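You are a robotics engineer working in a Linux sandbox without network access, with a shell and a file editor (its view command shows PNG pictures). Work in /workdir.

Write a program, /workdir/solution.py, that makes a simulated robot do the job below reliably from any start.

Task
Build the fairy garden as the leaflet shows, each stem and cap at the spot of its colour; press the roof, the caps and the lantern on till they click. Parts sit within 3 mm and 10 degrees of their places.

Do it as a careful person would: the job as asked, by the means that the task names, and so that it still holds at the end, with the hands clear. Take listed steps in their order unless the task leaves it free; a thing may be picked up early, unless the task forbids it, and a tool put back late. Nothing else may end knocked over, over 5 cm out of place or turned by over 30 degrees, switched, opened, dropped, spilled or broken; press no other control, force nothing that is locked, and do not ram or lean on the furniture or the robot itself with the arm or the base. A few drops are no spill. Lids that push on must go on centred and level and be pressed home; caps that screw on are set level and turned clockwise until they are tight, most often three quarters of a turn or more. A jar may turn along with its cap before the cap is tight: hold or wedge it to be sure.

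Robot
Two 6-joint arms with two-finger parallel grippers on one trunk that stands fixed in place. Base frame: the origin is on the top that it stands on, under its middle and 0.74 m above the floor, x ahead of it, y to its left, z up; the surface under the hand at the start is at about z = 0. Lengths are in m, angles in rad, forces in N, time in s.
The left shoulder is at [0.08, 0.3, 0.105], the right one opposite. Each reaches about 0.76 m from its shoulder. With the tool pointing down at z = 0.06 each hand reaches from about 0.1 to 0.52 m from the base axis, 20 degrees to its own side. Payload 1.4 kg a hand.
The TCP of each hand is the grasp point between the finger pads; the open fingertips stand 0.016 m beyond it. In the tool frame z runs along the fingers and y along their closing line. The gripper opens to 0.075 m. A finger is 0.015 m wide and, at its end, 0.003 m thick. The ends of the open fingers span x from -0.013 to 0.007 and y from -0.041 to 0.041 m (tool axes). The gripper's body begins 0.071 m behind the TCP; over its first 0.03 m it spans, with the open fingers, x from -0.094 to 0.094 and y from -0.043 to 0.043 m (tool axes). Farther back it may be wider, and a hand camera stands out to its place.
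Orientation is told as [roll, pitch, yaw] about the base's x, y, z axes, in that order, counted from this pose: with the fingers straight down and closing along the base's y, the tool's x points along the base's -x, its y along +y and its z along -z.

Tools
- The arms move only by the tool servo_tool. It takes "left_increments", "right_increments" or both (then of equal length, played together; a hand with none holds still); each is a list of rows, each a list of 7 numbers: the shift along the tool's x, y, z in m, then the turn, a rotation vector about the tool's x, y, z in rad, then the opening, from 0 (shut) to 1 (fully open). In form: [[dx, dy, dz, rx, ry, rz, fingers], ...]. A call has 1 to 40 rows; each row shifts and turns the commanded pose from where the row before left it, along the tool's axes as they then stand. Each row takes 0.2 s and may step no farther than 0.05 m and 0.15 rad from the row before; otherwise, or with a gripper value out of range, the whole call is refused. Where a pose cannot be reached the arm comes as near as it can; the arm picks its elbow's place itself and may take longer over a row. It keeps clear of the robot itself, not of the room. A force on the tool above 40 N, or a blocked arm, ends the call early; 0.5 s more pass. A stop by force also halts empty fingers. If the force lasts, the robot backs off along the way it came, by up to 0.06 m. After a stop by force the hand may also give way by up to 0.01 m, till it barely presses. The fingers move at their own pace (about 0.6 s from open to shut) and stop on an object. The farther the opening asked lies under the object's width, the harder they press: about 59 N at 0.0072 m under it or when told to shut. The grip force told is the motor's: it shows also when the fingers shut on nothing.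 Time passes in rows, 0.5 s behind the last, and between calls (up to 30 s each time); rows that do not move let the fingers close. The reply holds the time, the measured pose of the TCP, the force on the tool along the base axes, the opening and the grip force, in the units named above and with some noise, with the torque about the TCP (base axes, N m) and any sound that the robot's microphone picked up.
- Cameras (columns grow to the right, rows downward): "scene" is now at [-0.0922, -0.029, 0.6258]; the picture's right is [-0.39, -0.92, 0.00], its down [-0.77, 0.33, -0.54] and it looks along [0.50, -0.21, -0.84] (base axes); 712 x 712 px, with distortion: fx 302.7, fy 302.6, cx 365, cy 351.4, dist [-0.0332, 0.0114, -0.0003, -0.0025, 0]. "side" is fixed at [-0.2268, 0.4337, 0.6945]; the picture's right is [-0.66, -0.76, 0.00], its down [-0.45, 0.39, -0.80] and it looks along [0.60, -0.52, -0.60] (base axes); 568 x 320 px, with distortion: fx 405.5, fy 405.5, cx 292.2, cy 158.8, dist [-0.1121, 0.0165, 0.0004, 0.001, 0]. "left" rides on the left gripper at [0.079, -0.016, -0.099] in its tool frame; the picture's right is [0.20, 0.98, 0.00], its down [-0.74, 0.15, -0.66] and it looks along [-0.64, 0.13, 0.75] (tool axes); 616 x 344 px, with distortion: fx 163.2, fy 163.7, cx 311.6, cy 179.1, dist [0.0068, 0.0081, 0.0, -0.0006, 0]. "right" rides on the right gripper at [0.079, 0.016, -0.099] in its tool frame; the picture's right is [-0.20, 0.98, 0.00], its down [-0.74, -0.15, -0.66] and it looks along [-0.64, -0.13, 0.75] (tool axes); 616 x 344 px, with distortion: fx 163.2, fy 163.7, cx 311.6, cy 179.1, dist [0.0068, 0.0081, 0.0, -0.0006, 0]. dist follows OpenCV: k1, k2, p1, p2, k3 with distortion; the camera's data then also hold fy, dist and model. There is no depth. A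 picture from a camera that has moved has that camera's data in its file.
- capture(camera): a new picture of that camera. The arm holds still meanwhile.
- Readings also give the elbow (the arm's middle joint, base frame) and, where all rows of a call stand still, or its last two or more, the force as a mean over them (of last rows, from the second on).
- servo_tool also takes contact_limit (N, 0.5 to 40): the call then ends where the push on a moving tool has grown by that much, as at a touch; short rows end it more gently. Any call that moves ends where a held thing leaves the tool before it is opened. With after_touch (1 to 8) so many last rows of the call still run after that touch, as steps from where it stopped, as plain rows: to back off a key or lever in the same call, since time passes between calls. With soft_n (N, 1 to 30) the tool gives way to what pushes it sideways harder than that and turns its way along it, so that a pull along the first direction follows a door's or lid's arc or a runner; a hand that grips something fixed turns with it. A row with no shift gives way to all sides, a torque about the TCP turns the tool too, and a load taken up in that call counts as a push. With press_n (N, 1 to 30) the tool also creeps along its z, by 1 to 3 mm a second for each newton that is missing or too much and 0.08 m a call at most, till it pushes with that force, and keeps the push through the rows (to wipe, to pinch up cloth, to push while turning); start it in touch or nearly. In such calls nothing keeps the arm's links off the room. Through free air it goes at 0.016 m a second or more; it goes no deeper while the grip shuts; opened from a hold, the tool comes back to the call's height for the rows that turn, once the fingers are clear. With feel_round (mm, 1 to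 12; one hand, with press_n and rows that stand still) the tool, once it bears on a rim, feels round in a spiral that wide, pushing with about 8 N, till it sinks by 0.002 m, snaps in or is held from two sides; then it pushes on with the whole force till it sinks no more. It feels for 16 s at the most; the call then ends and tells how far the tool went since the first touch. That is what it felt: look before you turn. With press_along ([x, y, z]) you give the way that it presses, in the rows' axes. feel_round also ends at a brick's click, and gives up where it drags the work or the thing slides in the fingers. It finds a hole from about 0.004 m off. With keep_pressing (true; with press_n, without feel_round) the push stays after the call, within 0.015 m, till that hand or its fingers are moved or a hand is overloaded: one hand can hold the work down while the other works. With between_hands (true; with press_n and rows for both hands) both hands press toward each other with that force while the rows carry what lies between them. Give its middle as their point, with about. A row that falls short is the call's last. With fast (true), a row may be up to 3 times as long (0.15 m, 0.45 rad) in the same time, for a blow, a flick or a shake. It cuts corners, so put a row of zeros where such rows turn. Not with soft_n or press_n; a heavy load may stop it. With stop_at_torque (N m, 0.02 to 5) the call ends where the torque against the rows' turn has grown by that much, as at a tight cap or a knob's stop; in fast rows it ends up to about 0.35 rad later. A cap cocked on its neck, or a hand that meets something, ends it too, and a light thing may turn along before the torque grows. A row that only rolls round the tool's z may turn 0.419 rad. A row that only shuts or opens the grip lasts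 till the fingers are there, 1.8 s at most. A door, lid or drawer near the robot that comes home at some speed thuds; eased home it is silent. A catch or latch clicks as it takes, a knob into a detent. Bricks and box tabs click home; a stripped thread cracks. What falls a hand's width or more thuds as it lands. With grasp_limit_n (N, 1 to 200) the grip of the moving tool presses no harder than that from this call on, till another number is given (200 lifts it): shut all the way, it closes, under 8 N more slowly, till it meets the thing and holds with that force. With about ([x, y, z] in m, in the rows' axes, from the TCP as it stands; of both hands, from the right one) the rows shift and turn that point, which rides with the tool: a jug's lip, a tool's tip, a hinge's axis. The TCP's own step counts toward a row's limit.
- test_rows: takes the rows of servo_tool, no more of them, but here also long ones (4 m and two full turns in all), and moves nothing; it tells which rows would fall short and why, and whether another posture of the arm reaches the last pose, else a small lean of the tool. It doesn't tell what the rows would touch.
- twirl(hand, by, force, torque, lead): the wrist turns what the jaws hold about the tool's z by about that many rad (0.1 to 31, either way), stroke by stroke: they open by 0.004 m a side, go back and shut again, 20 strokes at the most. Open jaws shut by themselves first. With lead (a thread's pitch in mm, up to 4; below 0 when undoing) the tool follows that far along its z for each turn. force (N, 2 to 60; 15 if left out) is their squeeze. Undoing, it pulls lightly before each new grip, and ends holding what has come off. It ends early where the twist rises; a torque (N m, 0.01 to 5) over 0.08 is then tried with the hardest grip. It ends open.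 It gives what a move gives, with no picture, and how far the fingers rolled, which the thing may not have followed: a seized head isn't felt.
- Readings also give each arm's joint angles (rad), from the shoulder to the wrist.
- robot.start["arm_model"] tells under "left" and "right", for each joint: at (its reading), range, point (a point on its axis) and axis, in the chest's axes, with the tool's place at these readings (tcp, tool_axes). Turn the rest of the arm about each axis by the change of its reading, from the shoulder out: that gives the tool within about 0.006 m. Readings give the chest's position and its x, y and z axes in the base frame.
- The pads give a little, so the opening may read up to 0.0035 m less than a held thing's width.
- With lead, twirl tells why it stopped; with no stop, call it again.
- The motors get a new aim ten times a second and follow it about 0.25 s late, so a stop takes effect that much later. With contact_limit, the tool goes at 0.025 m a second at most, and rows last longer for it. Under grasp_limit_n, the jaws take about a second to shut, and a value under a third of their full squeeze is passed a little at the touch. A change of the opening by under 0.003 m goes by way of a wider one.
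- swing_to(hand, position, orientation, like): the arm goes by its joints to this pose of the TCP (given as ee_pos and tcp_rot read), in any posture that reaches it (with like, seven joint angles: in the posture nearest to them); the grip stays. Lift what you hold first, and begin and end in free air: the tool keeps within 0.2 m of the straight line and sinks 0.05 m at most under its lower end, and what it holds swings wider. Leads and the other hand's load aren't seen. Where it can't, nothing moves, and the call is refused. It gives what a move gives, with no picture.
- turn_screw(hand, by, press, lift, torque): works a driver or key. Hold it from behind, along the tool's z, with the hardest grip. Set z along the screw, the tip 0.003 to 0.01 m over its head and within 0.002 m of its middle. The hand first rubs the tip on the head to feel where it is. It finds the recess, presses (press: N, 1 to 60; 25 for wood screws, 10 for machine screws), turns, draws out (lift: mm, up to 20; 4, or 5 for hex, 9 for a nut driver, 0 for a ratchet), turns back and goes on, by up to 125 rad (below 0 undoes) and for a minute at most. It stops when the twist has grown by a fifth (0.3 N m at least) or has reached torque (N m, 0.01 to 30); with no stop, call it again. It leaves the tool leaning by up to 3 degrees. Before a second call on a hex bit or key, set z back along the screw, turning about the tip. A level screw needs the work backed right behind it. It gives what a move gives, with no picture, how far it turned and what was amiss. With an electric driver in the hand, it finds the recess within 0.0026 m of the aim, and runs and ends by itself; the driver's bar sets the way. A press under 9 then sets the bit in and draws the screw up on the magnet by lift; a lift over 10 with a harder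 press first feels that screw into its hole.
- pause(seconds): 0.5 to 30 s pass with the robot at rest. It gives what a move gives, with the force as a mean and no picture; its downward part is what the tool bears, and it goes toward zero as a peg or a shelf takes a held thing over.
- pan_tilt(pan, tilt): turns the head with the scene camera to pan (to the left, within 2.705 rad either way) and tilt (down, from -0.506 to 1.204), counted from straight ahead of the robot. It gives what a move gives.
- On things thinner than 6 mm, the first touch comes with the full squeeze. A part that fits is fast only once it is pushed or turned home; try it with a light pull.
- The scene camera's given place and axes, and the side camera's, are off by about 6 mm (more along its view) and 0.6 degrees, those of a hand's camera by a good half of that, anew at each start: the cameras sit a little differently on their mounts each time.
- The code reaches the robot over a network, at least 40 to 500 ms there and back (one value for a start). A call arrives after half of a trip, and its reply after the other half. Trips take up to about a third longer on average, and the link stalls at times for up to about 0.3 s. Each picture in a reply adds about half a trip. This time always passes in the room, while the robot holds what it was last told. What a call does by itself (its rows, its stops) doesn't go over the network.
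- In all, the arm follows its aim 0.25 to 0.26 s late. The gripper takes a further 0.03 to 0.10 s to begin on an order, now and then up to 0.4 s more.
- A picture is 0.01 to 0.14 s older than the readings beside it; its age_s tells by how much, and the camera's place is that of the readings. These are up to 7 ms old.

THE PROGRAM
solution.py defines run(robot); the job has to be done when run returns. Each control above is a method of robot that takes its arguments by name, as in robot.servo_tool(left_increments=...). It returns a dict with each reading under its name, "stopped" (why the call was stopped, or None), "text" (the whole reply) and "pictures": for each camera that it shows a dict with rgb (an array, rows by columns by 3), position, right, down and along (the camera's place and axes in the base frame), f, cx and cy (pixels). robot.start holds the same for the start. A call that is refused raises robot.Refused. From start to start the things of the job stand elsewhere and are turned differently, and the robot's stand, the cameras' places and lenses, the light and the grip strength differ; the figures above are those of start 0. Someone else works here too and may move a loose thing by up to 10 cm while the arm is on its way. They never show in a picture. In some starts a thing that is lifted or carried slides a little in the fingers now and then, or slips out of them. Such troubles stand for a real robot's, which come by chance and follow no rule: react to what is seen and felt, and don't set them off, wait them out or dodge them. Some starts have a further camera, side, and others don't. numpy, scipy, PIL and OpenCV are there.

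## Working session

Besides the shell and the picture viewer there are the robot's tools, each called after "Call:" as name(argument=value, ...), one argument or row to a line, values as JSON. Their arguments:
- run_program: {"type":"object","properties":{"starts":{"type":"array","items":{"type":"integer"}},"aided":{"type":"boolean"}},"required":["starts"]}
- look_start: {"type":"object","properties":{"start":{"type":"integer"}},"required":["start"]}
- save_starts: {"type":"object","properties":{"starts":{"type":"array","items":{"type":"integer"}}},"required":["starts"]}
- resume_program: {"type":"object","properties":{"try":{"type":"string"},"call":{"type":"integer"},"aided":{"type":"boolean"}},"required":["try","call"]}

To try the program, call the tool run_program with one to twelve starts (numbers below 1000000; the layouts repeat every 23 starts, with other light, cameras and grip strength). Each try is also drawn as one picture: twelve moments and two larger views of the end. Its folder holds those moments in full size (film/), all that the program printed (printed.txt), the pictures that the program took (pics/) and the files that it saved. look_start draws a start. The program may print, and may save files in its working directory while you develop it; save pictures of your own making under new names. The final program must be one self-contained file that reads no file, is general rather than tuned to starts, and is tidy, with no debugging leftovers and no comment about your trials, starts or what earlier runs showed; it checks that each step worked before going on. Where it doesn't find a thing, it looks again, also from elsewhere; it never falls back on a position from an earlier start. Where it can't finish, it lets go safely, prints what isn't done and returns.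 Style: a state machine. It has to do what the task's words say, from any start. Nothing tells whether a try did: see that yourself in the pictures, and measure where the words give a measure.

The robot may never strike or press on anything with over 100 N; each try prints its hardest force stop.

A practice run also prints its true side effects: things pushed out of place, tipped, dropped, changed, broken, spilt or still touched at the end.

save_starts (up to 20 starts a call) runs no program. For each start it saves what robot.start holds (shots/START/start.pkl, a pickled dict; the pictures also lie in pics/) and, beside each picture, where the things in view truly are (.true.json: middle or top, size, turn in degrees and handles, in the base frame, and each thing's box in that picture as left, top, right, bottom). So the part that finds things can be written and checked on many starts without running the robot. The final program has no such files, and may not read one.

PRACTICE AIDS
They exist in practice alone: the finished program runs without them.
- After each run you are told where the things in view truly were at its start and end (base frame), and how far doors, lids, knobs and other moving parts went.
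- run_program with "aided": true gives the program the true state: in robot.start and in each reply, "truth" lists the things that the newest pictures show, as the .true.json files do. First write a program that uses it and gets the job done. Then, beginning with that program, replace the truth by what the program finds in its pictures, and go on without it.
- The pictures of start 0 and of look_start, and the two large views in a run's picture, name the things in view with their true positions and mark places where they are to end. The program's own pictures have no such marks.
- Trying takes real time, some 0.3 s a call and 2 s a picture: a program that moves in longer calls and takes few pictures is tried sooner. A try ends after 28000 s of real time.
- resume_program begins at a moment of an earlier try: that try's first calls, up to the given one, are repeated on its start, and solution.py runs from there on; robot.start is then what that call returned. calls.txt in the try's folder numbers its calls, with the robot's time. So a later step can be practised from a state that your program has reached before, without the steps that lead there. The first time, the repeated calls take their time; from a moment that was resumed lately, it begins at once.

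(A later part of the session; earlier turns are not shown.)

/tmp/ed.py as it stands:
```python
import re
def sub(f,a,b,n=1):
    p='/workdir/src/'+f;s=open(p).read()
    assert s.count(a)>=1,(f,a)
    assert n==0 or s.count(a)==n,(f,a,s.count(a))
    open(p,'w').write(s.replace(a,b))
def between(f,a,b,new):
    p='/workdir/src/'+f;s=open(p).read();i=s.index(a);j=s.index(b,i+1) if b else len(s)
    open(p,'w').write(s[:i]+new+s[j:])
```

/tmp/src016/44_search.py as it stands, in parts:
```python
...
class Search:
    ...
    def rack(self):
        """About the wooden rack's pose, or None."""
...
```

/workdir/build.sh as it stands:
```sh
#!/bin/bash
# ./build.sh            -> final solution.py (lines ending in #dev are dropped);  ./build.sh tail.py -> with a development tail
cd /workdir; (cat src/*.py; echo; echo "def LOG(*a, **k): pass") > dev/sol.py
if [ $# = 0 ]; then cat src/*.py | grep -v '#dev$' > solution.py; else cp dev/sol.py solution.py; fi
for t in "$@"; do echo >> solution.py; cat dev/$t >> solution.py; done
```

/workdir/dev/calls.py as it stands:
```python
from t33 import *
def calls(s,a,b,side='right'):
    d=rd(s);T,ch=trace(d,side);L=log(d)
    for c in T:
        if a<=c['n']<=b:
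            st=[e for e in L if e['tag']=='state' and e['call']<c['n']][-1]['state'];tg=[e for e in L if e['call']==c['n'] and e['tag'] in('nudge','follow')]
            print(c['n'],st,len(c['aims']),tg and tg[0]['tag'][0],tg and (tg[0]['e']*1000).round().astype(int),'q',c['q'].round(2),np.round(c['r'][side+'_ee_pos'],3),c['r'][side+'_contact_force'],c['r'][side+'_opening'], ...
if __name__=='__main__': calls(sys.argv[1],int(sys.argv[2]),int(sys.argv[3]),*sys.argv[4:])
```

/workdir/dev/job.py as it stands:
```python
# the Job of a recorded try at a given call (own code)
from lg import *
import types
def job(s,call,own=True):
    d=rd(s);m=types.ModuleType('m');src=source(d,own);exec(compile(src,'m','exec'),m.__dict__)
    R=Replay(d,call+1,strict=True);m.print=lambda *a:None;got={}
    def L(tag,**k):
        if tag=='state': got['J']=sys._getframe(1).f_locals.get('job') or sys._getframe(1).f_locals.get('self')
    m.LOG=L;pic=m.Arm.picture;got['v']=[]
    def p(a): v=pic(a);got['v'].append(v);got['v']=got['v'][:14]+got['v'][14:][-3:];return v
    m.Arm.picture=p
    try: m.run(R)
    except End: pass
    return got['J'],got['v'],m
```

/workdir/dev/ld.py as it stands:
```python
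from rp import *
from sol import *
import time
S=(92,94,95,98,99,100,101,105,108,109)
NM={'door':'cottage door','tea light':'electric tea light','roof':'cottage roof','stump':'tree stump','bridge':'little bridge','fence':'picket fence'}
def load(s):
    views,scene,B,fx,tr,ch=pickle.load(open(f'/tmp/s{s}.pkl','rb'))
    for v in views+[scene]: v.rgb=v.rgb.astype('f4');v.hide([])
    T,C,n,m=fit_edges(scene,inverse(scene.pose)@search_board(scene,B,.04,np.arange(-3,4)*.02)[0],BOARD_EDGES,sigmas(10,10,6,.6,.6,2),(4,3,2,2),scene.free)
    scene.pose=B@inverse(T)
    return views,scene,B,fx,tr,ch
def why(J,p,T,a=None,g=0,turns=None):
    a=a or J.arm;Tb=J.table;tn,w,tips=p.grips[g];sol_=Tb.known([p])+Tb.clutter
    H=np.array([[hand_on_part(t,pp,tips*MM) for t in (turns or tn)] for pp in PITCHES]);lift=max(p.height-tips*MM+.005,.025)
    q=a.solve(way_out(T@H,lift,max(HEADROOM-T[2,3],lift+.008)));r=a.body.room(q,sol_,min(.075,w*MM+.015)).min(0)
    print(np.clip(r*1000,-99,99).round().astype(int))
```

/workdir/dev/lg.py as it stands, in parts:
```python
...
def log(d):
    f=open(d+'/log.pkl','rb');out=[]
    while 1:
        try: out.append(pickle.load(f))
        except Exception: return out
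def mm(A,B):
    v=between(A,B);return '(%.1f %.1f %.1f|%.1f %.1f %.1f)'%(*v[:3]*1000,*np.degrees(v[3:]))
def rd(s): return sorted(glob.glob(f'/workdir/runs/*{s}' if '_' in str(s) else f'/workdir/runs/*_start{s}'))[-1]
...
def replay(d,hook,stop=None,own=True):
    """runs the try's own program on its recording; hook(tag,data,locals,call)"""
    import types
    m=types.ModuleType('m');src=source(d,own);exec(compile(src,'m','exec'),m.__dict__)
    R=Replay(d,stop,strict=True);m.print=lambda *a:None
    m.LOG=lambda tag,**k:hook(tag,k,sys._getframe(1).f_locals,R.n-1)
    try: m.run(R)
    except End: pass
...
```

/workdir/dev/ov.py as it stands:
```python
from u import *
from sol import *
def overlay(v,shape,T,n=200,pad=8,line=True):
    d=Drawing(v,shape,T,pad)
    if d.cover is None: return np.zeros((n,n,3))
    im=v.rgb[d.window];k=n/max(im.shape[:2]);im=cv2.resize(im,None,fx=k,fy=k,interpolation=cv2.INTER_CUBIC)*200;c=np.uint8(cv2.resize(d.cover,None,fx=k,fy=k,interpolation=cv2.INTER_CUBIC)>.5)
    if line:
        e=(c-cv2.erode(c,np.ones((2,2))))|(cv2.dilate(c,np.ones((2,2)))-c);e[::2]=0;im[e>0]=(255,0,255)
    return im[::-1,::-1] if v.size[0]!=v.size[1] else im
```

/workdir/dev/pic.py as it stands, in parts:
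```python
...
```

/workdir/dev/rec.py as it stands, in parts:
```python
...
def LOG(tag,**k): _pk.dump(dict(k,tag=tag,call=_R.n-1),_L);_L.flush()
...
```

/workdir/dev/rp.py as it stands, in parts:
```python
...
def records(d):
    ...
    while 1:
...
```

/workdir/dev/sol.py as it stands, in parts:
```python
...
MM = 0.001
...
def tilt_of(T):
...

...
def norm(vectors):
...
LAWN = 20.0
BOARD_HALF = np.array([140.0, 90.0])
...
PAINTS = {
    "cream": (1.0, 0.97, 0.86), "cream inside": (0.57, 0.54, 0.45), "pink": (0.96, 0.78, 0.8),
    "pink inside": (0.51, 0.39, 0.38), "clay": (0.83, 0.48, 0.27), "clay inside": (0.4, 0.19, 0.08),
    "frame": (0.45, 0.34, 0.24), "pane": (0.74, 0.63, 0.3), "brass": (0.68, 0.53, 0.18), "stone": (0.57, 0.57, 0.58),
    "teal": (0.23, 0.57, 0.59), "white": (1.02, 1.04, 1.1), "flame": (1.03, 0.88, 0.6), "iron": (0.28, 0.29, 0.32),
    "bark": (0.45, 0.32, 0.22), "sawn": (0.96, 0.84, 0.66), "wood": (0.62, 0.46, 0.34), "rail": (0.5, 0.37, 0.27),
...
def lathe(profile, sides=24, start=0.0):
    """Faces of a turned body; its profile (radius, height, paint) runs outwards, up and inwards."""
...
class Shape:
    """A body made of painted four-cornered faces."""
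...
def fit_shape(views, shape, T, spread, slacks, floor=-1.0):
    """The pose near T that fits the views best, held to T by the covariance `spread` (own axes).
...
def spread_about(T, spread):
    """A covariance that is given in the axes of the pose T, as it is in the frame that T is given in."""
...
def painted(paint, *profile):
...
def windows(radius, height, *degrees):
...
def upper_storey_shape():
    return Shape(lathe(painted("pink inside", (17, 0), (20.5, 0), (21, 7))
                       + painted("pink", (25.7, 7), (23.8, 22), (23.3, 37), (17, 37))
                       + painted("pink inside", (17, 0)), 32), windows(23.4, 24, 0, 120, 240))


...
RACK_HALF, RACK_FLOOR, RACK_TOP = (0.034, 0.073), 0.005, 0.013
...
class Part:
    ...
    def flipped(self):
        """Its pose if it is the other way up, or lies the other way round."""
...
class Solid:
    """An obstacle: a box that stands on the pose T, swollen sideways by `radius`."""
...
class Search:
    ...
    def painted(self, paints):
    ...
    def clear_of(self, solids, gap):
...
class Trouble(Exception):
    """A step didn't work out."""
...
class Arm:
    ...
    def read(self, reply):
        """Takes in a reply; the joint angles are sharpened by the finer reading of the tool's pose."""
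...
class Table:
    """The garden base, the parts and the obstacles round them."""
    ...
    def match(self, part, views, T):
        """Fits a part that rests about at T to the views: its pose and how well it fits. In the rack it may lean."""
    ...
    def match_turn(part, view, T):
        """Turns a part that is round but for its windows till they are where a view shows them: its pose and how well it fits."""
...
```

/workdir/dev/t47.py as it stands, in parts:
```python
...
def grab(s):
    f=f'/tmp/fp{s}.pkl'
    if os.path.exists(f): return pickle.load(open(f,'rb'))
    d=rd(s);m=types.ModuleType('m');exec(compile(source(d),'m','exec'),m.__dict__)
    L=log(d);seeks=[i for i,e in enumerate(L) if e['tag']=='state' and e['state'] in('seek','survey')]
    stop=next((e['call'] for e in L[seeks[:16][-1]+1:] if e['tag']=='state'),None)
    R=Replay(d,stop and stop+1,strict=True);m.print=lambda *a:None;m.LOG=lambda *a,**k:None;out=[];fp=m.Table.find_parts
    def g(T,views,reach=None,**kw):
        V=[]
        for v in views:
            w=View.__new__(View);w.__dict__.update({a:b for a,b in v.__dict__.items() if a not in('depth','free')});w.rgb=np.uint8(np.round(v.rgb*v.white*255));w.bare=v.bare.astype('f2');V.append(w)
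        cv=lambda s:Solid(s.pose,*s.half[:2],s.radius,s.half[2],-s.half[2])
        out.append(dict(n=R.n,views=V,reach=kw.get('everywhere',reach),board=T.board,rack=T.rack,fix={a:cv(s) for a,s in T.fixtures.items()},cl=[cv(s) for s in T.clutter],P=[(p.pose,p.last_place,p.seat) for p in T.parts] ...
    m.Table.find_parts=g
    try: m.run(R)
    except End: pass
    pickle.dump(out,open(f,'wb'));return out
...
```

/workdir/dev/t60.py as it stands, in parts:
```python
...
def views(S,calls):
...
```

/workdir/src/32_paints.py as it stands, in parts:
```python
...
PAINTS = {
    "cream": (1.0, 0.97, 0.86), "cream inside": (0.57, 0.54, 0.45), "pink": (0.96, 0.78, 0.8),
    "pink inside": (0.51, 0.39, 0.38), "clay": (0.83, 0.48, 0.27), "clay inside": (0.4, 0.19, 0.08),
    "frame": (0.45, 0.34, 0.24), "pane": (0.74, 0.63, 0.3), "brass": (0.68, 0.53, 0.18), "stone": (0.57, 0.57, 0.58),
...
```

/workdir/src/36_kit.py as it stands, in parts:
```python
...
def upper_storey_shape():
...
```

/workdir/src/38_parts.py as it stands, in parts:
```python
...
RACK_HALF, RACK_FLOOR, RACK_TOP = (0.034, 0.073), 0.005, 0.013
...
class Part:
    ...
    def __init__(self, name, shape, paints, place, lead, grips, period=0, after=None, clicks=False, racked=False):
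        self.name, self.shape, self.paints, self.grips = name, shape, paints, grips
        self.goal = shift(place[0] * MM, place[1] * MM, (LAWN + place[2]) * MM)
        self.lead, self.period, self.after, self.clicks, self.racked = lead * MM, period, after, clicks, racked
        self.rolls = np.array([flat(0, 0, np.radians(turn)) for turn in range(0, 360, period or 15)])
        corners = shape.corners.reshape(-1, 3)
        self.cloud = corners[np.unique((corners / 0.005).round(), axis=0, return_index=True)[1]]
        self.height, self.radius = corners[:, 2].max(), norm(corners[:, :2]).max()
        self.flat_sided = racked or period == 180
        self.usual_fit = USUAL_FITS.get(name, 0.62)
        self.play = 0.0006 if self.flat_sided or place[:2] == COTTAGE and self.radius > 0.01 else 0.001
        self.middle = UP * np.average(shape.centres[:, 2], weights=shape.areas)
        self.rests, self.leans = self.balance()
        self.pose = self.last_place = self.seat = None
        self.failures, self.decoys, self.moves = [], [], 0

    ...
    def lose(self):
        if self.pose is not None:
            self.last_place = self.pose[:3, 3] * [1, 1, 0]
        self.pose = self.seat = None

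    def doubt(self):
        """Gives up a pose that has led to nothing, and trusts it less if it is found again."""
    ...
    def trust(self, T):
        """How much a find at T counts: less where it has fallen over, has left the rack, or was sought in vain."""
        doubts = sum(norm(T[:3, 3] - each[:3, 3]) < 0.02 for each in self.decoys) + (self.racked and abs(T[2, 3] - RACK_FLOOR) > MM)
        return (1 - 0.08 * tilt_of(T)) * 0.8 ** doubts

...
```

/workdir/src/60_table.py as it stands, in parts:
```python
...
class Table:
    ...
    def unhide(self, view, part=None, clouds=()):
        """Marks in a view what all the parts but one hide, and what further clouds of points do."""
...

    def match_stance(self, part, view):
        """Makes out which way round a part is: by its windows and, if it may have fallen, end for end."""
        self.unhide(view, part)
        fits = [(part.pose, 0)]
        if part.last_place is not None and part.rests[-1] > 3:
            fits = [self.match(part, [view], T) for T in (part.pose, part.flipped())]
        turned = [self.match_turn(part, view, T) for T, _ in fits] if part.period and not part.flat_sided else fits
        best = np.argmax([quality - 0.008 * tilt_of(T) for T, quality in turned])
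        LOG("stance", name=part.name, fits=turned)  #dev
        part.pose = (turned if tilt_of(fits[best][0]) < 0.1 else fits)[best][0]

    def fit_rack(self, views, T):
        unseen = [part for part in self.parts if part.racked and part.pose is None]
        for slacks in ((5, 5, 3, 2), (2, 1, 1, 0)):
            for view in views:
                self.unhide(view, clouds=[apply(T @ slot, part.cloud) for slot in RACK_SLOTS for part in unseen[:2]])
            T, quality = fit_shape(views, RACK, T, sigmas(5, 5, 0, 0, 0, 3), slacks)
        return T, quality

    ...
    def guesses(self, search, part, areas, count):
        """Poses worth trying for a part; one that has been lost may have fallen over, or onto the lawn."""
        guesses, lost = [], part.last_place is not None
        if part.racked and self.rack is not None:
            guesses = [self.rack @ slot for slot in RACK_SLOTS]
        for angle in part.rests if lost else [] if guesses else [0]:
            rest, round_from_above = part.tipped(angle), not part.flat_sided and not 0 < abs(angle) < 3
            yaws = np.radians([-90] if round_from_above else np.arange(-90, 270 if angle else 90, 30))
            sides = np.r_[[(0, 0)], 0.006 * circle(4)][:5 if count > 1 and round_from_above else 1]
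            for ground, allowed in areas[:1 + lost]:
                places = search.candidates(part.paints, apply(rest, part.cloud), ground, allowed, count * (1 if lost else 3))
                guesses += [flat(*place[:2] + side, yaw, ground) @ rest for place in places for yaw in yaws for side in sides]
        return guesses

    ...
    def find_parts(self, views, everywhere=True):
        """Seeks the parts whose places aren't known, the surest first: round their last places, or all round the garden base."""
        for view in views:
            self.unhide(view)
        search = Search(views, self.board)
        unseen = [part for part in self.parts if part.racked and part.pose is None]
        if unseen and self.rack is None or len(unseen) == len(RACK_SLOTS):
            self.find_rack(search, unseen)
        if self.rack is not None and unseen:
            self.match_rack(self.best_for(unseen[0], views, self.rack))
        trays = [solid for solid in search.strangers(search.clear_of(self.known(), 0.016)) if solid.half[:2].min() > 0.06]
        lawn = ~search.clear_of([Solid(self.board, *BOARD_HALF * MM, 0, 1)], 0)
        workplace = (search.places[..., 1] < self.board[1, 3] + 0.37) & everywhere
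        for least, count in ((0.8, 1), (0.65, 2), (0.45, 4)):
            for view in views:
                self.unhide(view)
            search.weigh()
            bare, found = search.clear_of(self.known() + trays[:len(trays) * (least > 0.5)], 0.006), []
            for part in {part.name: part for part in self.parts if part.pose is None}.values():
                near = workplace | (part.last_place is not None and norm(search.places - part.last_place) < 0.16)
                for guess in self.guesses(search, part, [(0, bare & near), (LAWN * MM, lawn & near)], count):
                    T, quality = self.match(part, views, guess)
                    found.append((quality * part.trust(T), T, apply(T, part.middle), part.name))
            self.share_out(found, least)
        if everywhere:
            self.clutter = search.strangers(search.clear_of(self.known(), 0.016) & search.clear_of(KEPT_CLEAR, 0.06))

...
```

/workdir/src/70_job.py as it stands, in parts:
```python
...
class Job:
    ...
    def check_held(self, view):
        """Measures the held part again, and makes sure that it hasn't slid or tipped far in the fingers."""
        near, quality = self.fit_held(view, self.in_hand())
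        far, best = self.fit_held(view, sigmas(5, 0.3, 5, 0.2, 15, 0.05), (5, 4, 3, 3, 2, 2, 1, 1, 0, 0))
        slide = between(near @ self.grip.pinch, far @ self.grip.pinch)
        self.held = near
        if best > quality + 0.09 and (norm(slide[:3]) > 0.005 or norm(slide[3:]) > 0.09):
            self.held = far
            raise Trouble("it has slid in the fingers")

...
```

View /workdir/dev/a.png

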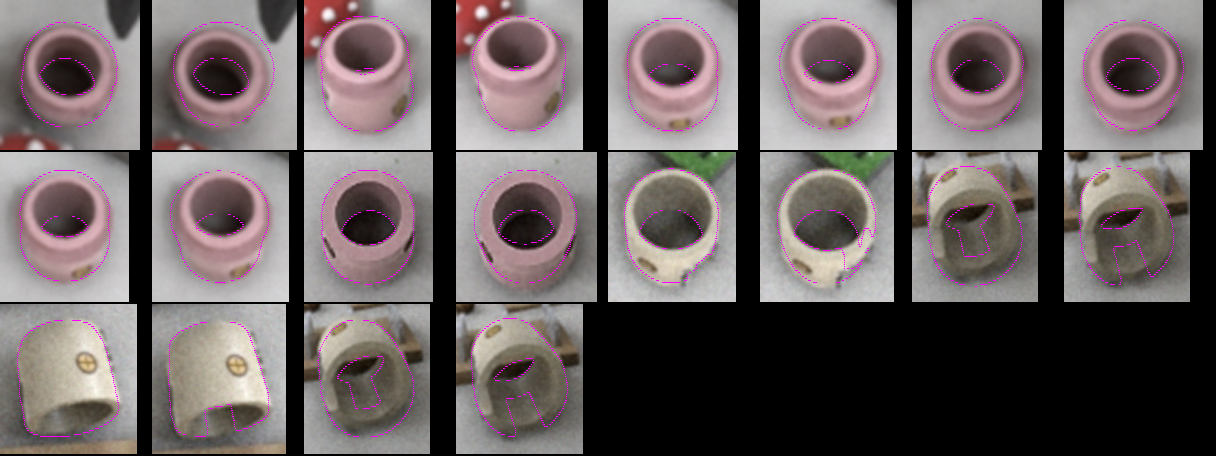

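```bash
cd /tmp; export OMP_NUM_THREADS=1 OPENBLAS_NUM_THREADS=1; cat > e1.py <<'EOF'
from ed import *
sub('36_kit.py','''painted("pink inside", (17, 0), (20.5, 0), (21, 7))''','''painted("pink", (17, 0), (20.5, 0)) + painted("pink inside", (21, 7))''')
EOF
python3 e1.py; cd /workdir; ./build.sh rec.py; cd dev; python3 t60.py | head -6; sed -i 's/painted("pink inside", (21, 7))/painted("pink", (21, 7))/' sol.py; python3 t60.py | head -6
```

```text
152 169 [(0, -90, 0.81, 0.83), (180, 90, 0.7, 0.77)]
152 171 [(0, -117, 0.8, 0.8), (180, 63, 0.73, 0.77)]
152 392 [(0, -108, 0.83, 0.83), (180, 72, 0.77, 0.78)]
152 394 [(0, -157, 0.79, 0.82), (180, 23, 0.75, 0.79)]
152 397 [(0, -122, 0.84, 0.84), (180, 58, 0.78, 0.8)]
160 479 [(0, -90, 1.03, 1.05), (180, 90, 0.76, 0.77)]
152 169 [(0, -90, 0.81, 0.83), (180, 90, 0.77, 0.83)]
152 171 [(0, -117, 0.8, 0.8), (180, 63, 0.87, 0.92)]
152 392 [(0, -108, 0.83, 0.83), (180, 72, 0.9, 0.91)]
152 394 [(0, -157, 0.79, 0.82), (180, 23, 0.82, 0.89)]
152 397 [(0, -122, 0.84, 0.84), (180, 58, 0.89, 0.91)]
160 479 [(0, -90, 1.03, 1.05), (180, 90, 0.89, 0.89)]
```

```bash
cd /workdir/dev; export OMP_NUM_THREADS=1 OPENBLAS_NUM_THREADS=1; cat > t61.py <<'EOF'
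from t60 import *
T=Table();p=T.parts[3]
V=views(152,[169,171,392,394,397])+views(160,[479])
for S in (153,154,155,157,158,159):
    c=[e['call'] for e in log(rd(S)) if e['tag']=='stance' and e['name']=='upper storey'];V+=views(S,c[:1])
def ev(prof,col):
    PAINTS['collar']=col
    p.shape=Shape(lathe(prof+painted("pink", (25.7, 7), (23.8, 22), (23.3, 37), (17, 37))+ painted("pink inside", (17, 0)), 32), windows(23.4, 24, 0, 120, 240));o=[]
    for n,v,name,P in V:
        p.pose=P;o.append([T.match_turn(p,v,T.match(p,[v],X)[0])[1] for X in (P,p.flipped())])
    o=np.array(o);print(o[:,0].round(2),'\n   margin',(o[:,0]-o[:,1]).round(2),flush=True)
for col in ((.51,.39,.38),(.8,.62,.64),(.96,.78,.8)):
    ev(painted('pink',(17,0),(20.5,0))+painted('collar',(21,7)),col)
ev(painted('pink',(17,0),(20,0))+painted('collar',(21.4,1.5),(21.4,7)),(.8,.62,.64))
ev(painted('pink',(17,0),(20,0),(21.4,1.5))+painted('collar',(21.4,7)),(.8,.62,.64))
ev(painted('pink',(17,0),(20,0),(21.4,1.5))+painted('collar',(21.4,7)),(.8,.58,.6))
EOF
timeout 570 python3 t61.py
```

```text
[0.83 0.8  0.83 0.82 0.84 1.05 1.03 1.08 1.08 1.04 1.06 1.09] 
   margin [0.06 0.03 0.05 0.03 0.04 0.27 0.25 0.29 0.27 0.27 0.27 0.36]
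[0.83 0.8  0.83 0.82 0.84 1.05 1.03 1.08 1.08 1.04 1.06 1.09] 
   margin [ 0.01 -0.08 -0.04 -0.04 -0.05  0.2   0.17  0.21  0.18  0.17  0.18  0.25]
[0.83 0.8  0.83 0.82 0.84 1.05 1.03 1.08 1.08 1.04 1.06 1.09] 
   margin [-0.   -0.12 -0.08 -0.06 -0.07  0.15  0.12  0.16  0.12  0.11  0.13  0.19]
[0.83 0.8  0.83 0.82 0.84 1.05 1.03 1.08 1.08 1.04 1.06 1.09] 
   margin [ 0.02 -0.06 -0.02 -0.04 -0.03  0.22  0.19  0.23  0.2   0.2   0.2   0.31]
[0.83 0.8  0.83 0.82 0.84 1.05 1.03 1.08 1.08 1.04 1.06 1.09] 
   margin [-0.02 -0.12 -0.08 -0.09 -0.09  0.16  0.16  0.18  0.16  0.16  0.16  0.28]
[0.83 0.8  0.83 0.82 0.84 1.05 1.03 1.08 1.08 1.04 1.06 1.09] 
   margin [-0.02 -0.11 -0.09 -0.09 -0.08  0.17  0.16  0.19  0.16  0.17  0.17  0.3 ]
```

```bash
cd /tmp; export OMP_NUM_THREADS=1 OPENBLAS_NUM_THREADS=1; cat > e1.py <<'EOF'
from ed import *
sub('36_kit.py','''painted("pink", (17, 0), (20.5, 0)) + painted("pink inside", (21, 7))''','''painted("pink", (17, 0), (20, 0), (21.4, 1.4)) + painted("pink collar", (21.4, 7))''')
sub('32_paints.py','''"pink": (0.96, 0.78, 0.8),
''','''"pink": (0.96, 0.78, 0.8), "pink collar": (0.75, 0.56, 0.58),
''')
between('60_table.py','    def match_stance(','    def fit_rack(','''    def match_stance(self, part, view):
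        """Makes out which way round a part is: by its windows and, if it may have fallen, end for end."""
        self.unhide(view, part)
        fits = [(part.pose, 0)]
        if part.last_place is not None and part.rests[-1] > 3:
            fits = [self.match(part, [view], T) for T in (part.pose, part.flipped())]
        turned = [self.match_turn(part, view, T) for T, _ in fits] if part.period and not part.flat_sided else fits
        scores = [quality - 0.008 * tilt_of(T) for T, quality in turned]
        lead = part.sureness + scores[0] - scores[-1]
        LOG("stance", name=part.name, fits=turned)  #dev
        best, part.sureness = int(lead < 0), abs(lead) + 0.02
        part.pose = (turned if tilt_of(fits[best][0]) < 0.1 else fits)[best][0]

''')
sub('38_parts.py','''self.failures, self.decoys, self.moves = [], [], 0''','''self.failures, self.decoys, self.moves, self.sureness = [], [], 0, 0.0''')
sub('38_parts.py','''        self.pose = self.seat = None

    def doubt''','''        self.pose, self.seat, self.sureness = None, None, 0.0

    def doubt''')
sub('70_job.py','''        if best > quality + 0.09 and (norm(slide[:3]) > 0.005 or norm(slide[3:]) > 0.09):
''','''        if max(best, quality) < 0.1:
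            raise Trouble("it isn't held as it should be")
        if best > quality + 0.09 and (norm(slide[:3]) > 0.005 or norm(slide[3:]) > 0.09):
''')
EOF
python3 e1.py; cd /workdir; ./build.sh rec.py; cd dev; python3 t60.py | head -6; cat > t62.py <<'EOF'
from lg import *
new=upper_storey_shape()
for S in (153,155,157,158,159,161):
    c=[e['call'] for e in log(rd(S)) if e['tag']=='measure' and e['name']=='upper storey']
    def hook(tag,k,loc,n):
        if tag=='measure' and k['name']=='upper storey' and not k['loose'] and n<=c[1]:
            T,q=fit_shape([loc['view']],new,k['old'],spread_about(k['pinch'],loc['spread']),loc['slacks'])
            print(S,n,'%.2f %.2f'%(k['quality'],q/.75),mm(k['T'],T),flush=True)
    replay(rd(S),hook,c[1]+1)
EOF
python3 t62.py
```

```text
152 169 [(0, -90, 0.81, 0.83), (180, 90, 0.79, 0.85)]
152 171 [(0, -117, 0.8, 0.8), (180, 63, 0.85, 0.91)]
152 392 [(0, -108, 0.83, 0.83), (180, 72, 0.89, 0.91)]
152 394 [(0, -157, 0.79, 0.82), (180, 23, 0.86, 0.91)]
152 397 [(0, -122, 0.84, 0.84), (180, 58, 0.9, 0.92)]
160 479 [(0, -90, 1.03, 1.05), (180, 90, 0.86, 0.87)]
153 139 1.09 1.09 (0.0 -0.0 -0.0|-0.0 -0.0 -0.0)
153 142 1.12 1.12 (0.0 0.0 0.0|0.0 0.0 0.0)
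155 182 1.09 1.09 (-0.0 0.0 0.0|0.0 -0.0 -0.0)
155 186 1.12 1.12 (0.0 0.0 0.0|-0.0 -0.0 0.0)
157 186 1.11 1.11 (0.0 0.0 -0.0|-0.0 -0.0 -0.0)
157 190 1.12 1.12 (-0.0 0.0 0.0|-0.0 0.0 0.0)
158 177 1.11 1.11 (0.0 0.0 -0.0|0.0 -0.0 0.0)
158 181 1.12 1.12 (-0.0 0.0 -0.0|-0.0 0.0 -0.0)
159 167 1.06 1.06 (-0.3 0.6 -0.3|0.0 0.0 0.1)
159 170 1.09 1.11 (-0.3 0.6 -0.3|0.0 -0.0 0.2)
161 153 1.07 1.07 (-0.1 0.2 -0.1|0.0 -0.0 0.0)
161 157 1.11 1.11 (-0.0 0.1 -0.0|0.0 -0.0 0.0)
```

```bash
cd /workdir/dev; export OMP_NUM_THREADS=1 OPENBLAS_NUM_THREADS=1; python3 - <<'EOF'
from lg import *
for S,a,b in((161,787,830),(152,42,55),(160,216,225)):
  for e in log(rd(S)):
    if a<=e['call']<=b and e['tag']=='nudge': print(S,e['call'],e['gap'].round(1),(e['wanted']*1000).round(),(e['e']*1000).round())
EOF
python3 calls.py 161 806 817 | cut -c1-200; python3 calls.py 152 45 56 | cut -c1-200; python3 tr.py 160 door 190 430 | cut -c1-100 | grep -v measure
```

```text
161 793 [ 0.2  0.4 -2.3  0.5  0.  -0.1] [ 0. 12.  0. -4.  0. 11.] [ 1. -0. -0.  2.  1. -3.]
161 810 [-0.9 -0.5 -4.4 -0.3  0.6 -0.1] [ 0. 18.  0.  0.  0.  5.] [ -3. -15.  -1.   0.   0.  -5.]
161 811 [-1.3  0.  -4.1 -0.2  0.5  0.1] [ 3. 17.  0.  0.  0.  5.] [-2. -7. -7.  0.  6. -2.]
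161 812 [-2.  -0.4 -3.5  0.1  0.3  0.2] [ 0.  0. 15. -7. -8.  0.] [ 0. -3. -9. -5.  6.  0.]
161 813 [-1.9 -0.7 -2.2 -0.2  0.6  0.1] [ 0. 11.  0. 14. -6.  0.] [  0. -10.  -2. -10.   5.  -1.]
161 814 [-1.7 -0.7 -2.3 -0.2  0.4  0.1] [ 0. 11.  0. 12. -5.  0.] [-1. -9. -3. -7.  8.  1.]
161 816 [-1.6 -0.2 -2.   0.   0.3  0.2] [ 0. 10.  0.  9. -9.  0.] [ 0. -4. -3. -8.  6. -0.]
161 817 [-1.7 -0.6 -1.9  0.   0.2  0.1] [ 0. -5. 15.  0. -6.  0.] [ -2.   1. -12.  -2.   4.  -0.]
161 823 [-0.8 -1.  -4.2 -0.2  0.6  0.1] [ 0. 17.  0.  0.  0.  0.] [ 1. -8. -6.  0.  1.  0.]
161 825 [-1.1 -1.4 -3.4  0.   0.3  0.1] [-2. 12.  0.  5.  0.  5.] [-1. -6. -3. -7.  8. -0.]
161 826 [-2.9 -0.8 -3.7  0.2  0.6  0.5] [  0.   0.  12.   0. -11.  -3.] [ -2.  -3. -10.  -3.   7.   0.]
161 827 [-1.8 -0.4 -2.2  0.1  0.4  0.2] [  0.   0.  11.   0. -10.  -3.] [ 1. -7. -3. -9.  5. -6.]
161 828 [-1.5 -0.7 -2.2 -0.1  0.7 -0. ] [ 0. 12.  0. 13. -3.  8.] [-1. -6. -6. -7.  6. -6.]
161 829 [-1.7 -0.4 -2.   0.1  0.5  0.1] [ 0.  9.  0. 11. -7.  6.] [-0. -7. -2. -9.  8. -4.]
161 830 [-1.7 -0.3 -2.   0.1  0.5  0.1] [ 0.  9.  0. 11. -9.  4.] [ 1. -4. -5. -6. 10.  1.]
152 49 [ 1.5  0.1  1.5  0.5 -0.5 -0.2] [ 0. -3.  0.  0.  8.  7.] [ 0.  3. -2.  1. -3. -1.]
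152 50 [ 1.  -0.3  0.9  0.5 -0.   0.1] [ 0. -2.  0.  0.  5.  0.] [ 2. -1. 10. -4.  1.  0.]
152 51 [0.9 1.1 2.  0.9 0.3 0.1] [-4. -5.  0. -4. -8. -6.] [-0. -4. -0. -8. -1.  5.]
152 52 [-0.4 -1.1 -1.1 -0.6  0.2  0.1] [ 0.  4.  0.  8.  0. -5.] [ 0. -5.  0.  6. -1.  2.]
152 53 [ 0.4  0.4 -1.   0.  -0.1  0. ] [ 0.  4.  0. -6.  2.  0.] [ 0. -4.  0. -0. -2. -1.]
152 54 [ 0.2 -0.2 -1.1 -0.2  0.   0. ] [0. 4. 0. 0. 2. 0.] [  0. -14.  19.  -7.   2.  -0.]
152 55 [ 0.4  1.1 -0.7  0.   0.2 -0. ] [ 0.  3.  0. -8.  0.  0.] [ 0. 13. -1. 11. -0. -0.]
160 222 [-0.4 -1.7 -1.6 -0.7  0.5  0.1] [ 0.  8.  0.  0. 10.  0.] [ 1. -3. -0.  0.  1. -1.]
160 223 [-0.5 -0.4 -1.1  0.3  0.1 -0.2] [0. 3. 0. 0. 0. 0.] [-0. -3. -0. -0.  0. -0.]
160 224 [-0.5 -0.3 -1.1  0.3  0.1 -0.1] [0. 3. 0. 0. 0. 0.] [ 1. -4.  0. -0.  0.  0.]
808 grasp 6 f [ 0 -1 -1  8 -1 -3] q [ 0.62 -0.4   2.46  0.55  1.72  0.22] [ 0.27  -0.169  0.058] [0.0, 0.3, 0.0] 0.0198 
809 grasp 7 f [ 0 -7 -5  4 -1 -1] q [ 0.62 -0.37  2.53  0.44  1.72  0.22] [ 0.271 -0.168  0.037] [0.2, 0.1, 1.2] 0.0198 
810 grasp 6 n [ -3 -15  -1   0   0  -5] q [ 0.62 -0.37  2.53  0.44  1.72  0.22] [ 0.272 -0.168  0.037] [-4.4, -1.8, 1.6] 0.0198 
811 grasp 6 n [-2 -7 -7  0  6 -2] q [ 0.62 -0.36  2.52  0.44  1.73  0.22] [ 0.273 -0.168  0.037] [-0.4, -0.9, 3.0] 0.0198 
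812 grasp 6 n [ 0 -3 -9 -5  6  0] q [ 0.62 -0.36  2.53  0.42  1.73  0.22] [ 0.274 -0.167  0.037] [0.4, 0.6, 0.9] 0.0198 
813 grasp 6 n [  0 -10  -2 -10   5  -1] q [ 0.62 -0.36  2.53  0.43  1.73  0.22] [ 0.273 -0.167  0.037] [-2.4, -3.2, 0.7] 0.0198 
814 grasp 6 n [-1 -9 -3 -7  8  1] q [ 0.62 -0.36  2.52  0.43  1.73  0.22] [ 0.274 -0.167  0.037] [-2.0, -0.8, 1.3] 0.0198 
816 grasp 6 n [ 0 -4 -3 -8  6  0] q [ 0.62 -0.35  2.52  0.43  1.73  0.22] [ 0.274 -0.167  0.037] [-1.3, -1.6, 0.9] 0.0198 
817 grasp 6 n [ -2   1 -12  -2   4   0] q [ 0.62 -0.36  2.52  0.43  1.73  0.22] [ 0.274 -0.167  0.037] [-0.2, -1.7, 1.7] 0.0198 
46 grasp 7 f [ 2  9  2 -2 -1  1] q [1.17 0.75 1.02 1.35 1.78 1.25] [0.228 0.112 0.064] [-1.6, -2.5, -2.0] 0.046 
47 grasp 8 f [ 2  6 -1  3 -2  0] q [1.17 0.74 1.13 1.23 1.78 1.25] [0.228 0.112 0.036] [2.8, 8.5, 1.5] 0.046 
49 grasp 6 n [ 0  3 -2  1 -3 -1] q [1.17 0.75 1.13 1.23 1.79 1.25] [0.228 0.112 0.036] [-1.2, -2.2, -1.1] 0.046 
50 grasp 6 n [ 2 -1 10 -4  1  0] q [1.18 0.74 1.14 1.23 1.8  1.25] [0.228 0.111 0.036] [0.1, 1.1, -0.3] 0.046 
51 grasp 6 n [ 0 -4  0 -8 -1  5] q [1.17 0.74 1.14 1.22 1.79 1.25] [0.229 0.114 0.039] [1.1, 0.4, 0.3] 0.046 
52 grasp 6 n [ 0 -5  0  6 -1  2] q [1.17 0.74 1.14 1.23 1.79 1.25] [0.228 0.111 0.039] [1.1, 2.0, 1.4] 0.046 
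53 grasp 6 n [ 0 -4  0  0 -2 -1] q [1.17 0.74 1.14 1.23 1.79 1.25] [0.228 0.112 0.039] [1.3, 1.9, 1.5] 0.046 
54 grasp 6 n [  0 -14  19  -7   2   0] q [1.17 0.73 1.16 1.22 1.79 1.25] [0.228 0.11  0.039] [-1.5, -7.4, -3.1] 0.046 
55 grasp 6 n [ 0 13 -1 11  0  0] q [1.17 0.74 1.16 1.22 1.79 1.25] [0.227 0.108 0.032] [0.0, -2.0, -1.5] 0.046 
195 above (array([ -1. , -10.6,  -5.6]), 'tilt', 58)
218 above (array([-0.9, -1.5,  0.5]), 'tilt', 90)
238 above (array([-1.9,  1.3, -0.5]), 'tilt', 90)
264 above (array([-0.4, -1.9,  0.5]), 'tilt', 90)
282    probe [ 1.7 -0.9  2.7] [-1.6 -0.5 -0.8] [-1.5 -1.7 -0. ]
283    probe [ 3.3 -2.1 -1.4] [-1.  -1.7  0.5] [-2.2 -2.7 -0.1]
293    probe [ 1.1 -0.6  3.3] [-1.9 -1.2 -0.8] [-1.1 -0.8 -0. ]
294    probe [ 2.4 -1.2  0.8] [-3.1 -1.2  0.2] [-1.5 -1.5 -0. ]
306    probe [4.  1.7 1.1] [-1.8 -1.1 -0.7] [-0.4 -1.3 -0. ]
307    probe [ 5.6  0.8 -2.2] [-1.7  0.3  0.9] [-1.  -2.2 -0. ]
314 verify None
316 verify None
318 verify None
321 verify None
331 above (array([-0.7, -0.2, -0.6]), 'tilt', 90)
349 above (array([-1.9, -0.1,  2.8]), 'tilt', 90)
377 above (array([ 0.1, -0.2,  2.9]), 'tilt', 90)
394 above (array([ 0.5,  0.1, -2.7]), 'tilt', 90)
421 above (array([2.6, 0.1, 3.8]), 'tilt', 90)
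```

```bash
cd /workdir/dev; export OMP_NUM_THREADS=1 OPENBLAS_NUM_THREADS=1; python3 - <<'EOF'
from lg import *
for n,nm,kw,r in records(rd(152)):
    if 47<=n<=56: print(n,nm,r['text'][:230].replace('\n',' | '))
    if n>56: break
print([(e['call'],e['state']) for e in log(rd(152)) if e['tag']=='state' and 50<e['call']<90])
for n,nm,kw,r in records(rd(161)):
    if 809<=n<=811: print(n,nm,r['text'][:200].replace('\n',' | '))
EOF
python3 pic.py 152:45:right 152:86:right
```

```text
47 servo_tool clock: 105.2 | left_ee_pos: [0.1508, 0.4386, 0.1857] | left_tcp_rot: [0.003, -0.349, 0.998] | left_contact_force: [-0.6, -0.6, 0.4] | left_moment: [0.03, 0.0, -0.02] | left_opening: 0.075 | left_grasp_force: 0.1 | left_joint angles: [-0.986, -0
48 swing_to clock: 106.3 | left_ee_pos: [0.1508, 0.4386, 0.1857] | left_tcp_rot: [0.003, -0.349, 0.998] | left_contact_force: [-0.9, -0.9, -0.9] | left_moment: [0.02, -0.03, -0.03] | left_opening: 0.075 | left_grasp_force: 0.0 | left_joint angles: [-0.986,
49 servo_tool clock: 108.3 | left_ee_pos: [0.1508, 0.4386, 0.1857] | left_tcp_rot: [0.003, -0.349, 0.998] | left_contact_force: [-0.4, -0.2, 0.3] | left_moment: [0.02, -0.01, -0.03] | left_opening: 0.075 | left_grasp_force: 0.0 | left_joint angles: [-0.986, 
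50 servo_tool clock: 110.3 | left_ee_pos: [0.1508, 0.4386, 0.1857] | left_tcp_rot: [0.003, -0.349, 0.998] | left_contact_force: [0.5, -0.6, -0.8] | left_moment: [0.06, 0.02, 0.01] | left_opening: 0.075 | left_grasp_force: 0.1 | left_joint angles: [-0.986, -0
51 servo_tool clock: 112.3 | left_ee_pos: [0.1508, 0.4386, 0.1857] | left_tcp_rot: [0.003, -0.349, 0.998] | left_contact_force: [-1.0, -0.9, -1.0] | left_moment: [0.04, 0.0, 0.0] | left_opening: 0.075 | left_grasp_force: 0.1 | left_joint angles: [-0.986, -0.
52 servo_tool clock: 114.3 | left_ee_pos: [0.1508, 0.4386, 0.1857] | left_tcp_rot: [0.003, -0.349, 0.998] | left_contact_force: [-0.4, -0.1, -0.6] | left_moment: [-0.01, -0.02, -0.01] | left_opening: 0.075 | left_grasp_force: 0.0 | left_joint angles: [-0.986
53 servo_tool clock: 116.3 | left_ee_pos: [0.1508, 0.4386, 0.1857] | left_tcp_rot: [0.003, -0.349, 0.998] | left_contact_force: [0.2, -0.5, 0.2] | left_moment: [0.03, 0.0, 0.0] | left_opening: 0.075 | left_grasp_force: 0.0 | left_joint angles: [-0.986, -0.51
54 servo_tool clock: 118.3 | left_ee_pos: [0.1508, 0.4386, 0.1857] | left_tcp_rot: [0.003, -0.349, 0.998] | left_contact_force: [-0.3, 0.3, 0.3] | left_moment: [0.02, 0.01, -0.03] | left_opening: 0.075 | left_grasp_force: 0.0 | left_joint angles: [-0.986, -0
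55 servo_tool clock: 120.3 | left_ee_pos: [0.1508, 0.4386, 0.1857] | left_tcp_rot: [0.003, -0.349, 0.998] | left_contact_force: [0.0, -0.2, -0.2] | left_moment: [0.03, 0.0, 0.0] | left_opening: 0.075 | left_grasp_force: 0.0 | left_joint angles: [-0.986, -0.5
56 swing_to clock: 121.3 | left_ee_pos: [0.1508, 0.4386, 0.1857] | left_tcp_rot: [0.003, -0.349, 0.998] | left_contact_force: [-0.3, -0.9, -0.3] | left_moment: [0.05, 0.02, -0.02] | left_opening: 0.075 | left_grasp_force: 0.0 | left_joint angles: [-0.986, 
[(55, 'recover'), (57, 'choose'), (57, 'plan'), (57, 'get_ready'), (57, 'approach'), (59, 'grasp'), (66, 'carry'), (70, 'align'), (76, 'probe'), (77, 'press'), (80, 'release'), (82, 'verify'), (83, 'choose'), (83, 'plan'), (83, 'get_ready'), (83, 'approach'), (86, 'grasp')]
809 servo_tool clock: 1390.4 | left_ee_pos: [0.1368, 0.45, 0.1856] | left_tcp_rot: [-0.003, -0.347, 1.103] | left_contact_force: [1.0, 0.0, 0.2] | left_moment: [-0.01, 0.01, -0.01] | left_opening: 0.075 | left_grasp_force: 0.1 | 
810 servo_tool clock: 1392.3 | left_ee_pos: [0.1368, 0.45, 0.1856] | left_tcp_rot: [-0.003, -0.347, 1.103] | left_contact_force: [-0.2, -0.2, -0.2] | left_moment: [-0.02, -0.01, 0.0] | left_opening: 0.075 | left_grasp_force: 0.
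811 servo_tool clock: 1394.2 | left_ee_pos: [0.1368, 0.4501, 0.1856] | left_tcp_rot: [-0.003, -0.347, 1.103] | left_contact_force: [0.9, 0.0, 0.5] | left_moment: [-0.01, 0.02, 0.03] | left_opening: 0.075 | left_grasp_force: 0.1
```

View /workdir/dev/a.png

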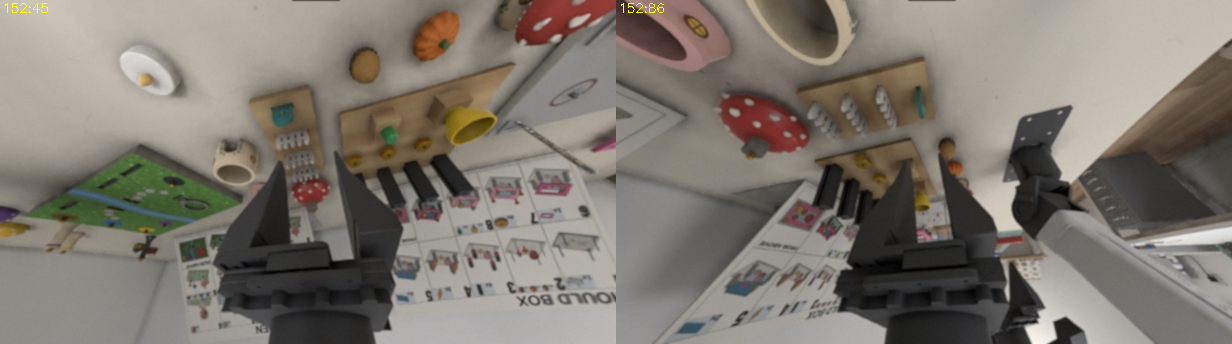

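```bash
cd /workdir/dev; export OMP_NUM_THREADS=1 OPENBLAS_NUM_THREADS=1; python3 - <<'EOF'
from lg import *
import collections
C=collections.Counter()
for d in sorted(glob.glob('/workdir/runs/019_*')+glob.glob('/workdir/runs/021_*')):
    L=log(d);name=None;bad=collections.Counter();N=0
    for e in L:
        if e['tag']=='state': name=(e['name'],e['state'])
        if e['tag']=='nudge':
            N+=1
            if abs(e['e']*(e['way']==0))[1:4].max()>.006: bad[name+(tuple(e['q'].round(1).tolist()),)]+=1
    print(d[-3:],N,[(k,v) for k,v in bad.items() if v>1])
    for n,nm,kw,r in records(d):
        if nm in('servo_tool','swing_to'):
            for l in r['text'].split('\n'):
                if not re.match(r'(left_|right_|clock|chest|head)',l): C[re.sub(r'[-\d.]+','#',l)[:150]]+=1
for k,v in C.most_common(14): print(v,k)
EOF
```

```text
138 148 []
139 116 []
140 0 []
141 193 []
142 145 []
143 195 [(('roof', 'grasp', (0.6, 0.9, 0.9, 0.6, 1.5, -0.1)), 2), (('fence', 'grasp', (-0.0, 0.6, 1.4, 0.7, 1.5, -0.1)), 2), (('fence', 'grasp', (0.0, 0.5, 1.7, 0.3, 1.6, 0.0)), 2)]
144 199 [(('fence', 'align', (1.2, 0.7, 1.2, 1.4, 1.6, -0.4)), 2), (('fence', 'align', (1.3, 0.8, 1.0, 1.2, 2.1, 1.3)), 3), (('fence', 'align', (1.3, 0.8, 1.0, 1.3, 2.1, 1.3)), 5)]
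146 116 []
147 150 []
148 141 []
149 138 []
151 148 []
152 447 [(('lantern', 'grasp', (-0.3, 0.8, 1.1, 1.0, 1.9, 0.9)), 2)]
153 106 []
154 110 []
155 164 []
156 117 []
157 189 []
158 141 []
159 156 []
160 175 []
161 165 []
11156 right joints allow a turn about the tool's z of: [#, #]
498 left joints allow a turn about the tool's z of: [#, #]
249 stops so far: #
101 heard: snap
12 heard: thud
6 the right forearm leant on something, up to # N
5 right hand out of reach, approached as far as the arm can: row # (row #: the arm would meet the robot's body; short by # m and # rad)
1 stopped in row # (left hand): the held thing left the tool; the commanded pose is now the measured one
1 stopped in row # (right hand): the arm was blocked; the commanded pose is now the measured one
1 stopped in row # (right hand): the held thing left the tool; the commanded pose is now the measured one
```

```bash
cd /tmp; export OMP_NUM_THREADS=1 OPENBLAS_NUM_THREADS=1; cat > e1.py <<'EOF'
from ed import *
sub('60_table.py','''one that has been lost may have fallen over, or onto the lawn."""''','''one that has been lost may have fallen over, or onto the lawn or the rack."""''')
sub('60_table.py','''in areas[:1 + lost]:''','''in areas if lost else areas[:1]:''')
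sub('60_table.py','''        lawn = ~search.clear_of([Solid(self.board, *BOARD_HALF * MM, 0, 1)], 0)
''','''        tops = [(top, ~search.clear_of([Solid(T, *half, 0, 1)], 0))
                for T, half, top in ((self.board, BOARD_HALF * MM, LAWN * MM), (self.rack, RACK_HALF, RACK_TOP)) if T is not None]
''')
sub('60_table.py','''[(0, bare & near), (LAWN * MM, lawn & near)], count):''','''[(ground, area & near) for ground, area in [(0, bare), *tops]], count):''')
EOF
python3 e1.py; cd /workdir; ./build.sh rec.py; cd dev; python3 - <<'EOF'
import t47,os
from t47 import *
s=open('t47.py').read().replace("seeks[:16][-1]","seeks[:22][-1]");open('t47.py','w').write(s)
EOF
timeout 500 python3 t47.py 155 | cut -c1-200
```

```text
155 44 None 8s 19 [] missing []
155 92 False 3s 1 [('tea light', 1.1, array([ 0.153, -0.114,  0.   ]), 0)] missing []
155 113 False 2s 1 [('tea light', 1.03, array([ 0.153, -0.113,  0.   ]), 0)] missing []
155 226 False 2s 1 [('roof', 1.1, array([ 0.466, -0.137,  0.   ]), 0)] missing []
155 524 False 1s 1 [('purple cap', 1.08, array([ 0.331, -0.555,  0.   ]), 0)] missing []
155 625 False 1s 1 [('stump', 1.01, array([ 0.456, -0.696,  0.   ]), 0)] missing []
155 760 False 3s 1 [('fence', 0.95, array([ 0.347, -0.068,  0.005]), 0)] missing []
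155 777 False 3s 1 [('fence', 1.47, array([ 0.343, -0.067,  0.005]), 0)] missing []
155 797 False 3s 1 [('fence', 1.17, array([ 0.345, -0.068,  0.005]), 0)] missing []
155 815 False 2s 1 [('fence', 0.88, array([ 0.346, -0.065,  0.015]), 90)] missing []
155 833 None 4s 1 [('fence', 1.33, array([ 0.343, -0.066,  0.005]), 0)] missing []
155 851 False 8s 1 [('fence', 0.72, array([ 0.261, -0.524,  0.02 ]), 0)] missing []
155 874 False 5s 1 [('fence', 0.72, array([ 0.253, -0.528,  0.   ]), 0)] missing []
155 904 False 1s 1 [('fence', 1.21, array([ 0.346, -0.067,  0.005]), 0)] missing []
155 914 False 1s 1 [('fence', 0.87, array([ 0.527, -0.488,  0.   ]), 0)] missing []
```

```bash
cd /tmp; cat > e1.py <<'EOF'
from ed import *
sub('38_parts.py','''        doubts = sum(norm(T[:3, 3] - each[:3, 3]) < 0.02 for each in self.decoys) + (self.racked and abs(T[2, 3] - RACK_FLOOR) > MM)
''','''        doubts = sum(norm(T[:3, 3] - each[:3, 3]) < 0.02 and abs(T[2, 2] - each[2, 2]) < 0.5 for each in self.decoys)
        if self.racked and abs(T[2, 3] - RACK_FLOOR) > MM:
            doubts += 1 + T[2, 2]
''')
EOF
python3 e1.py; cd /workdir; ./build.sh rec.py
```

```text
(no output)
```

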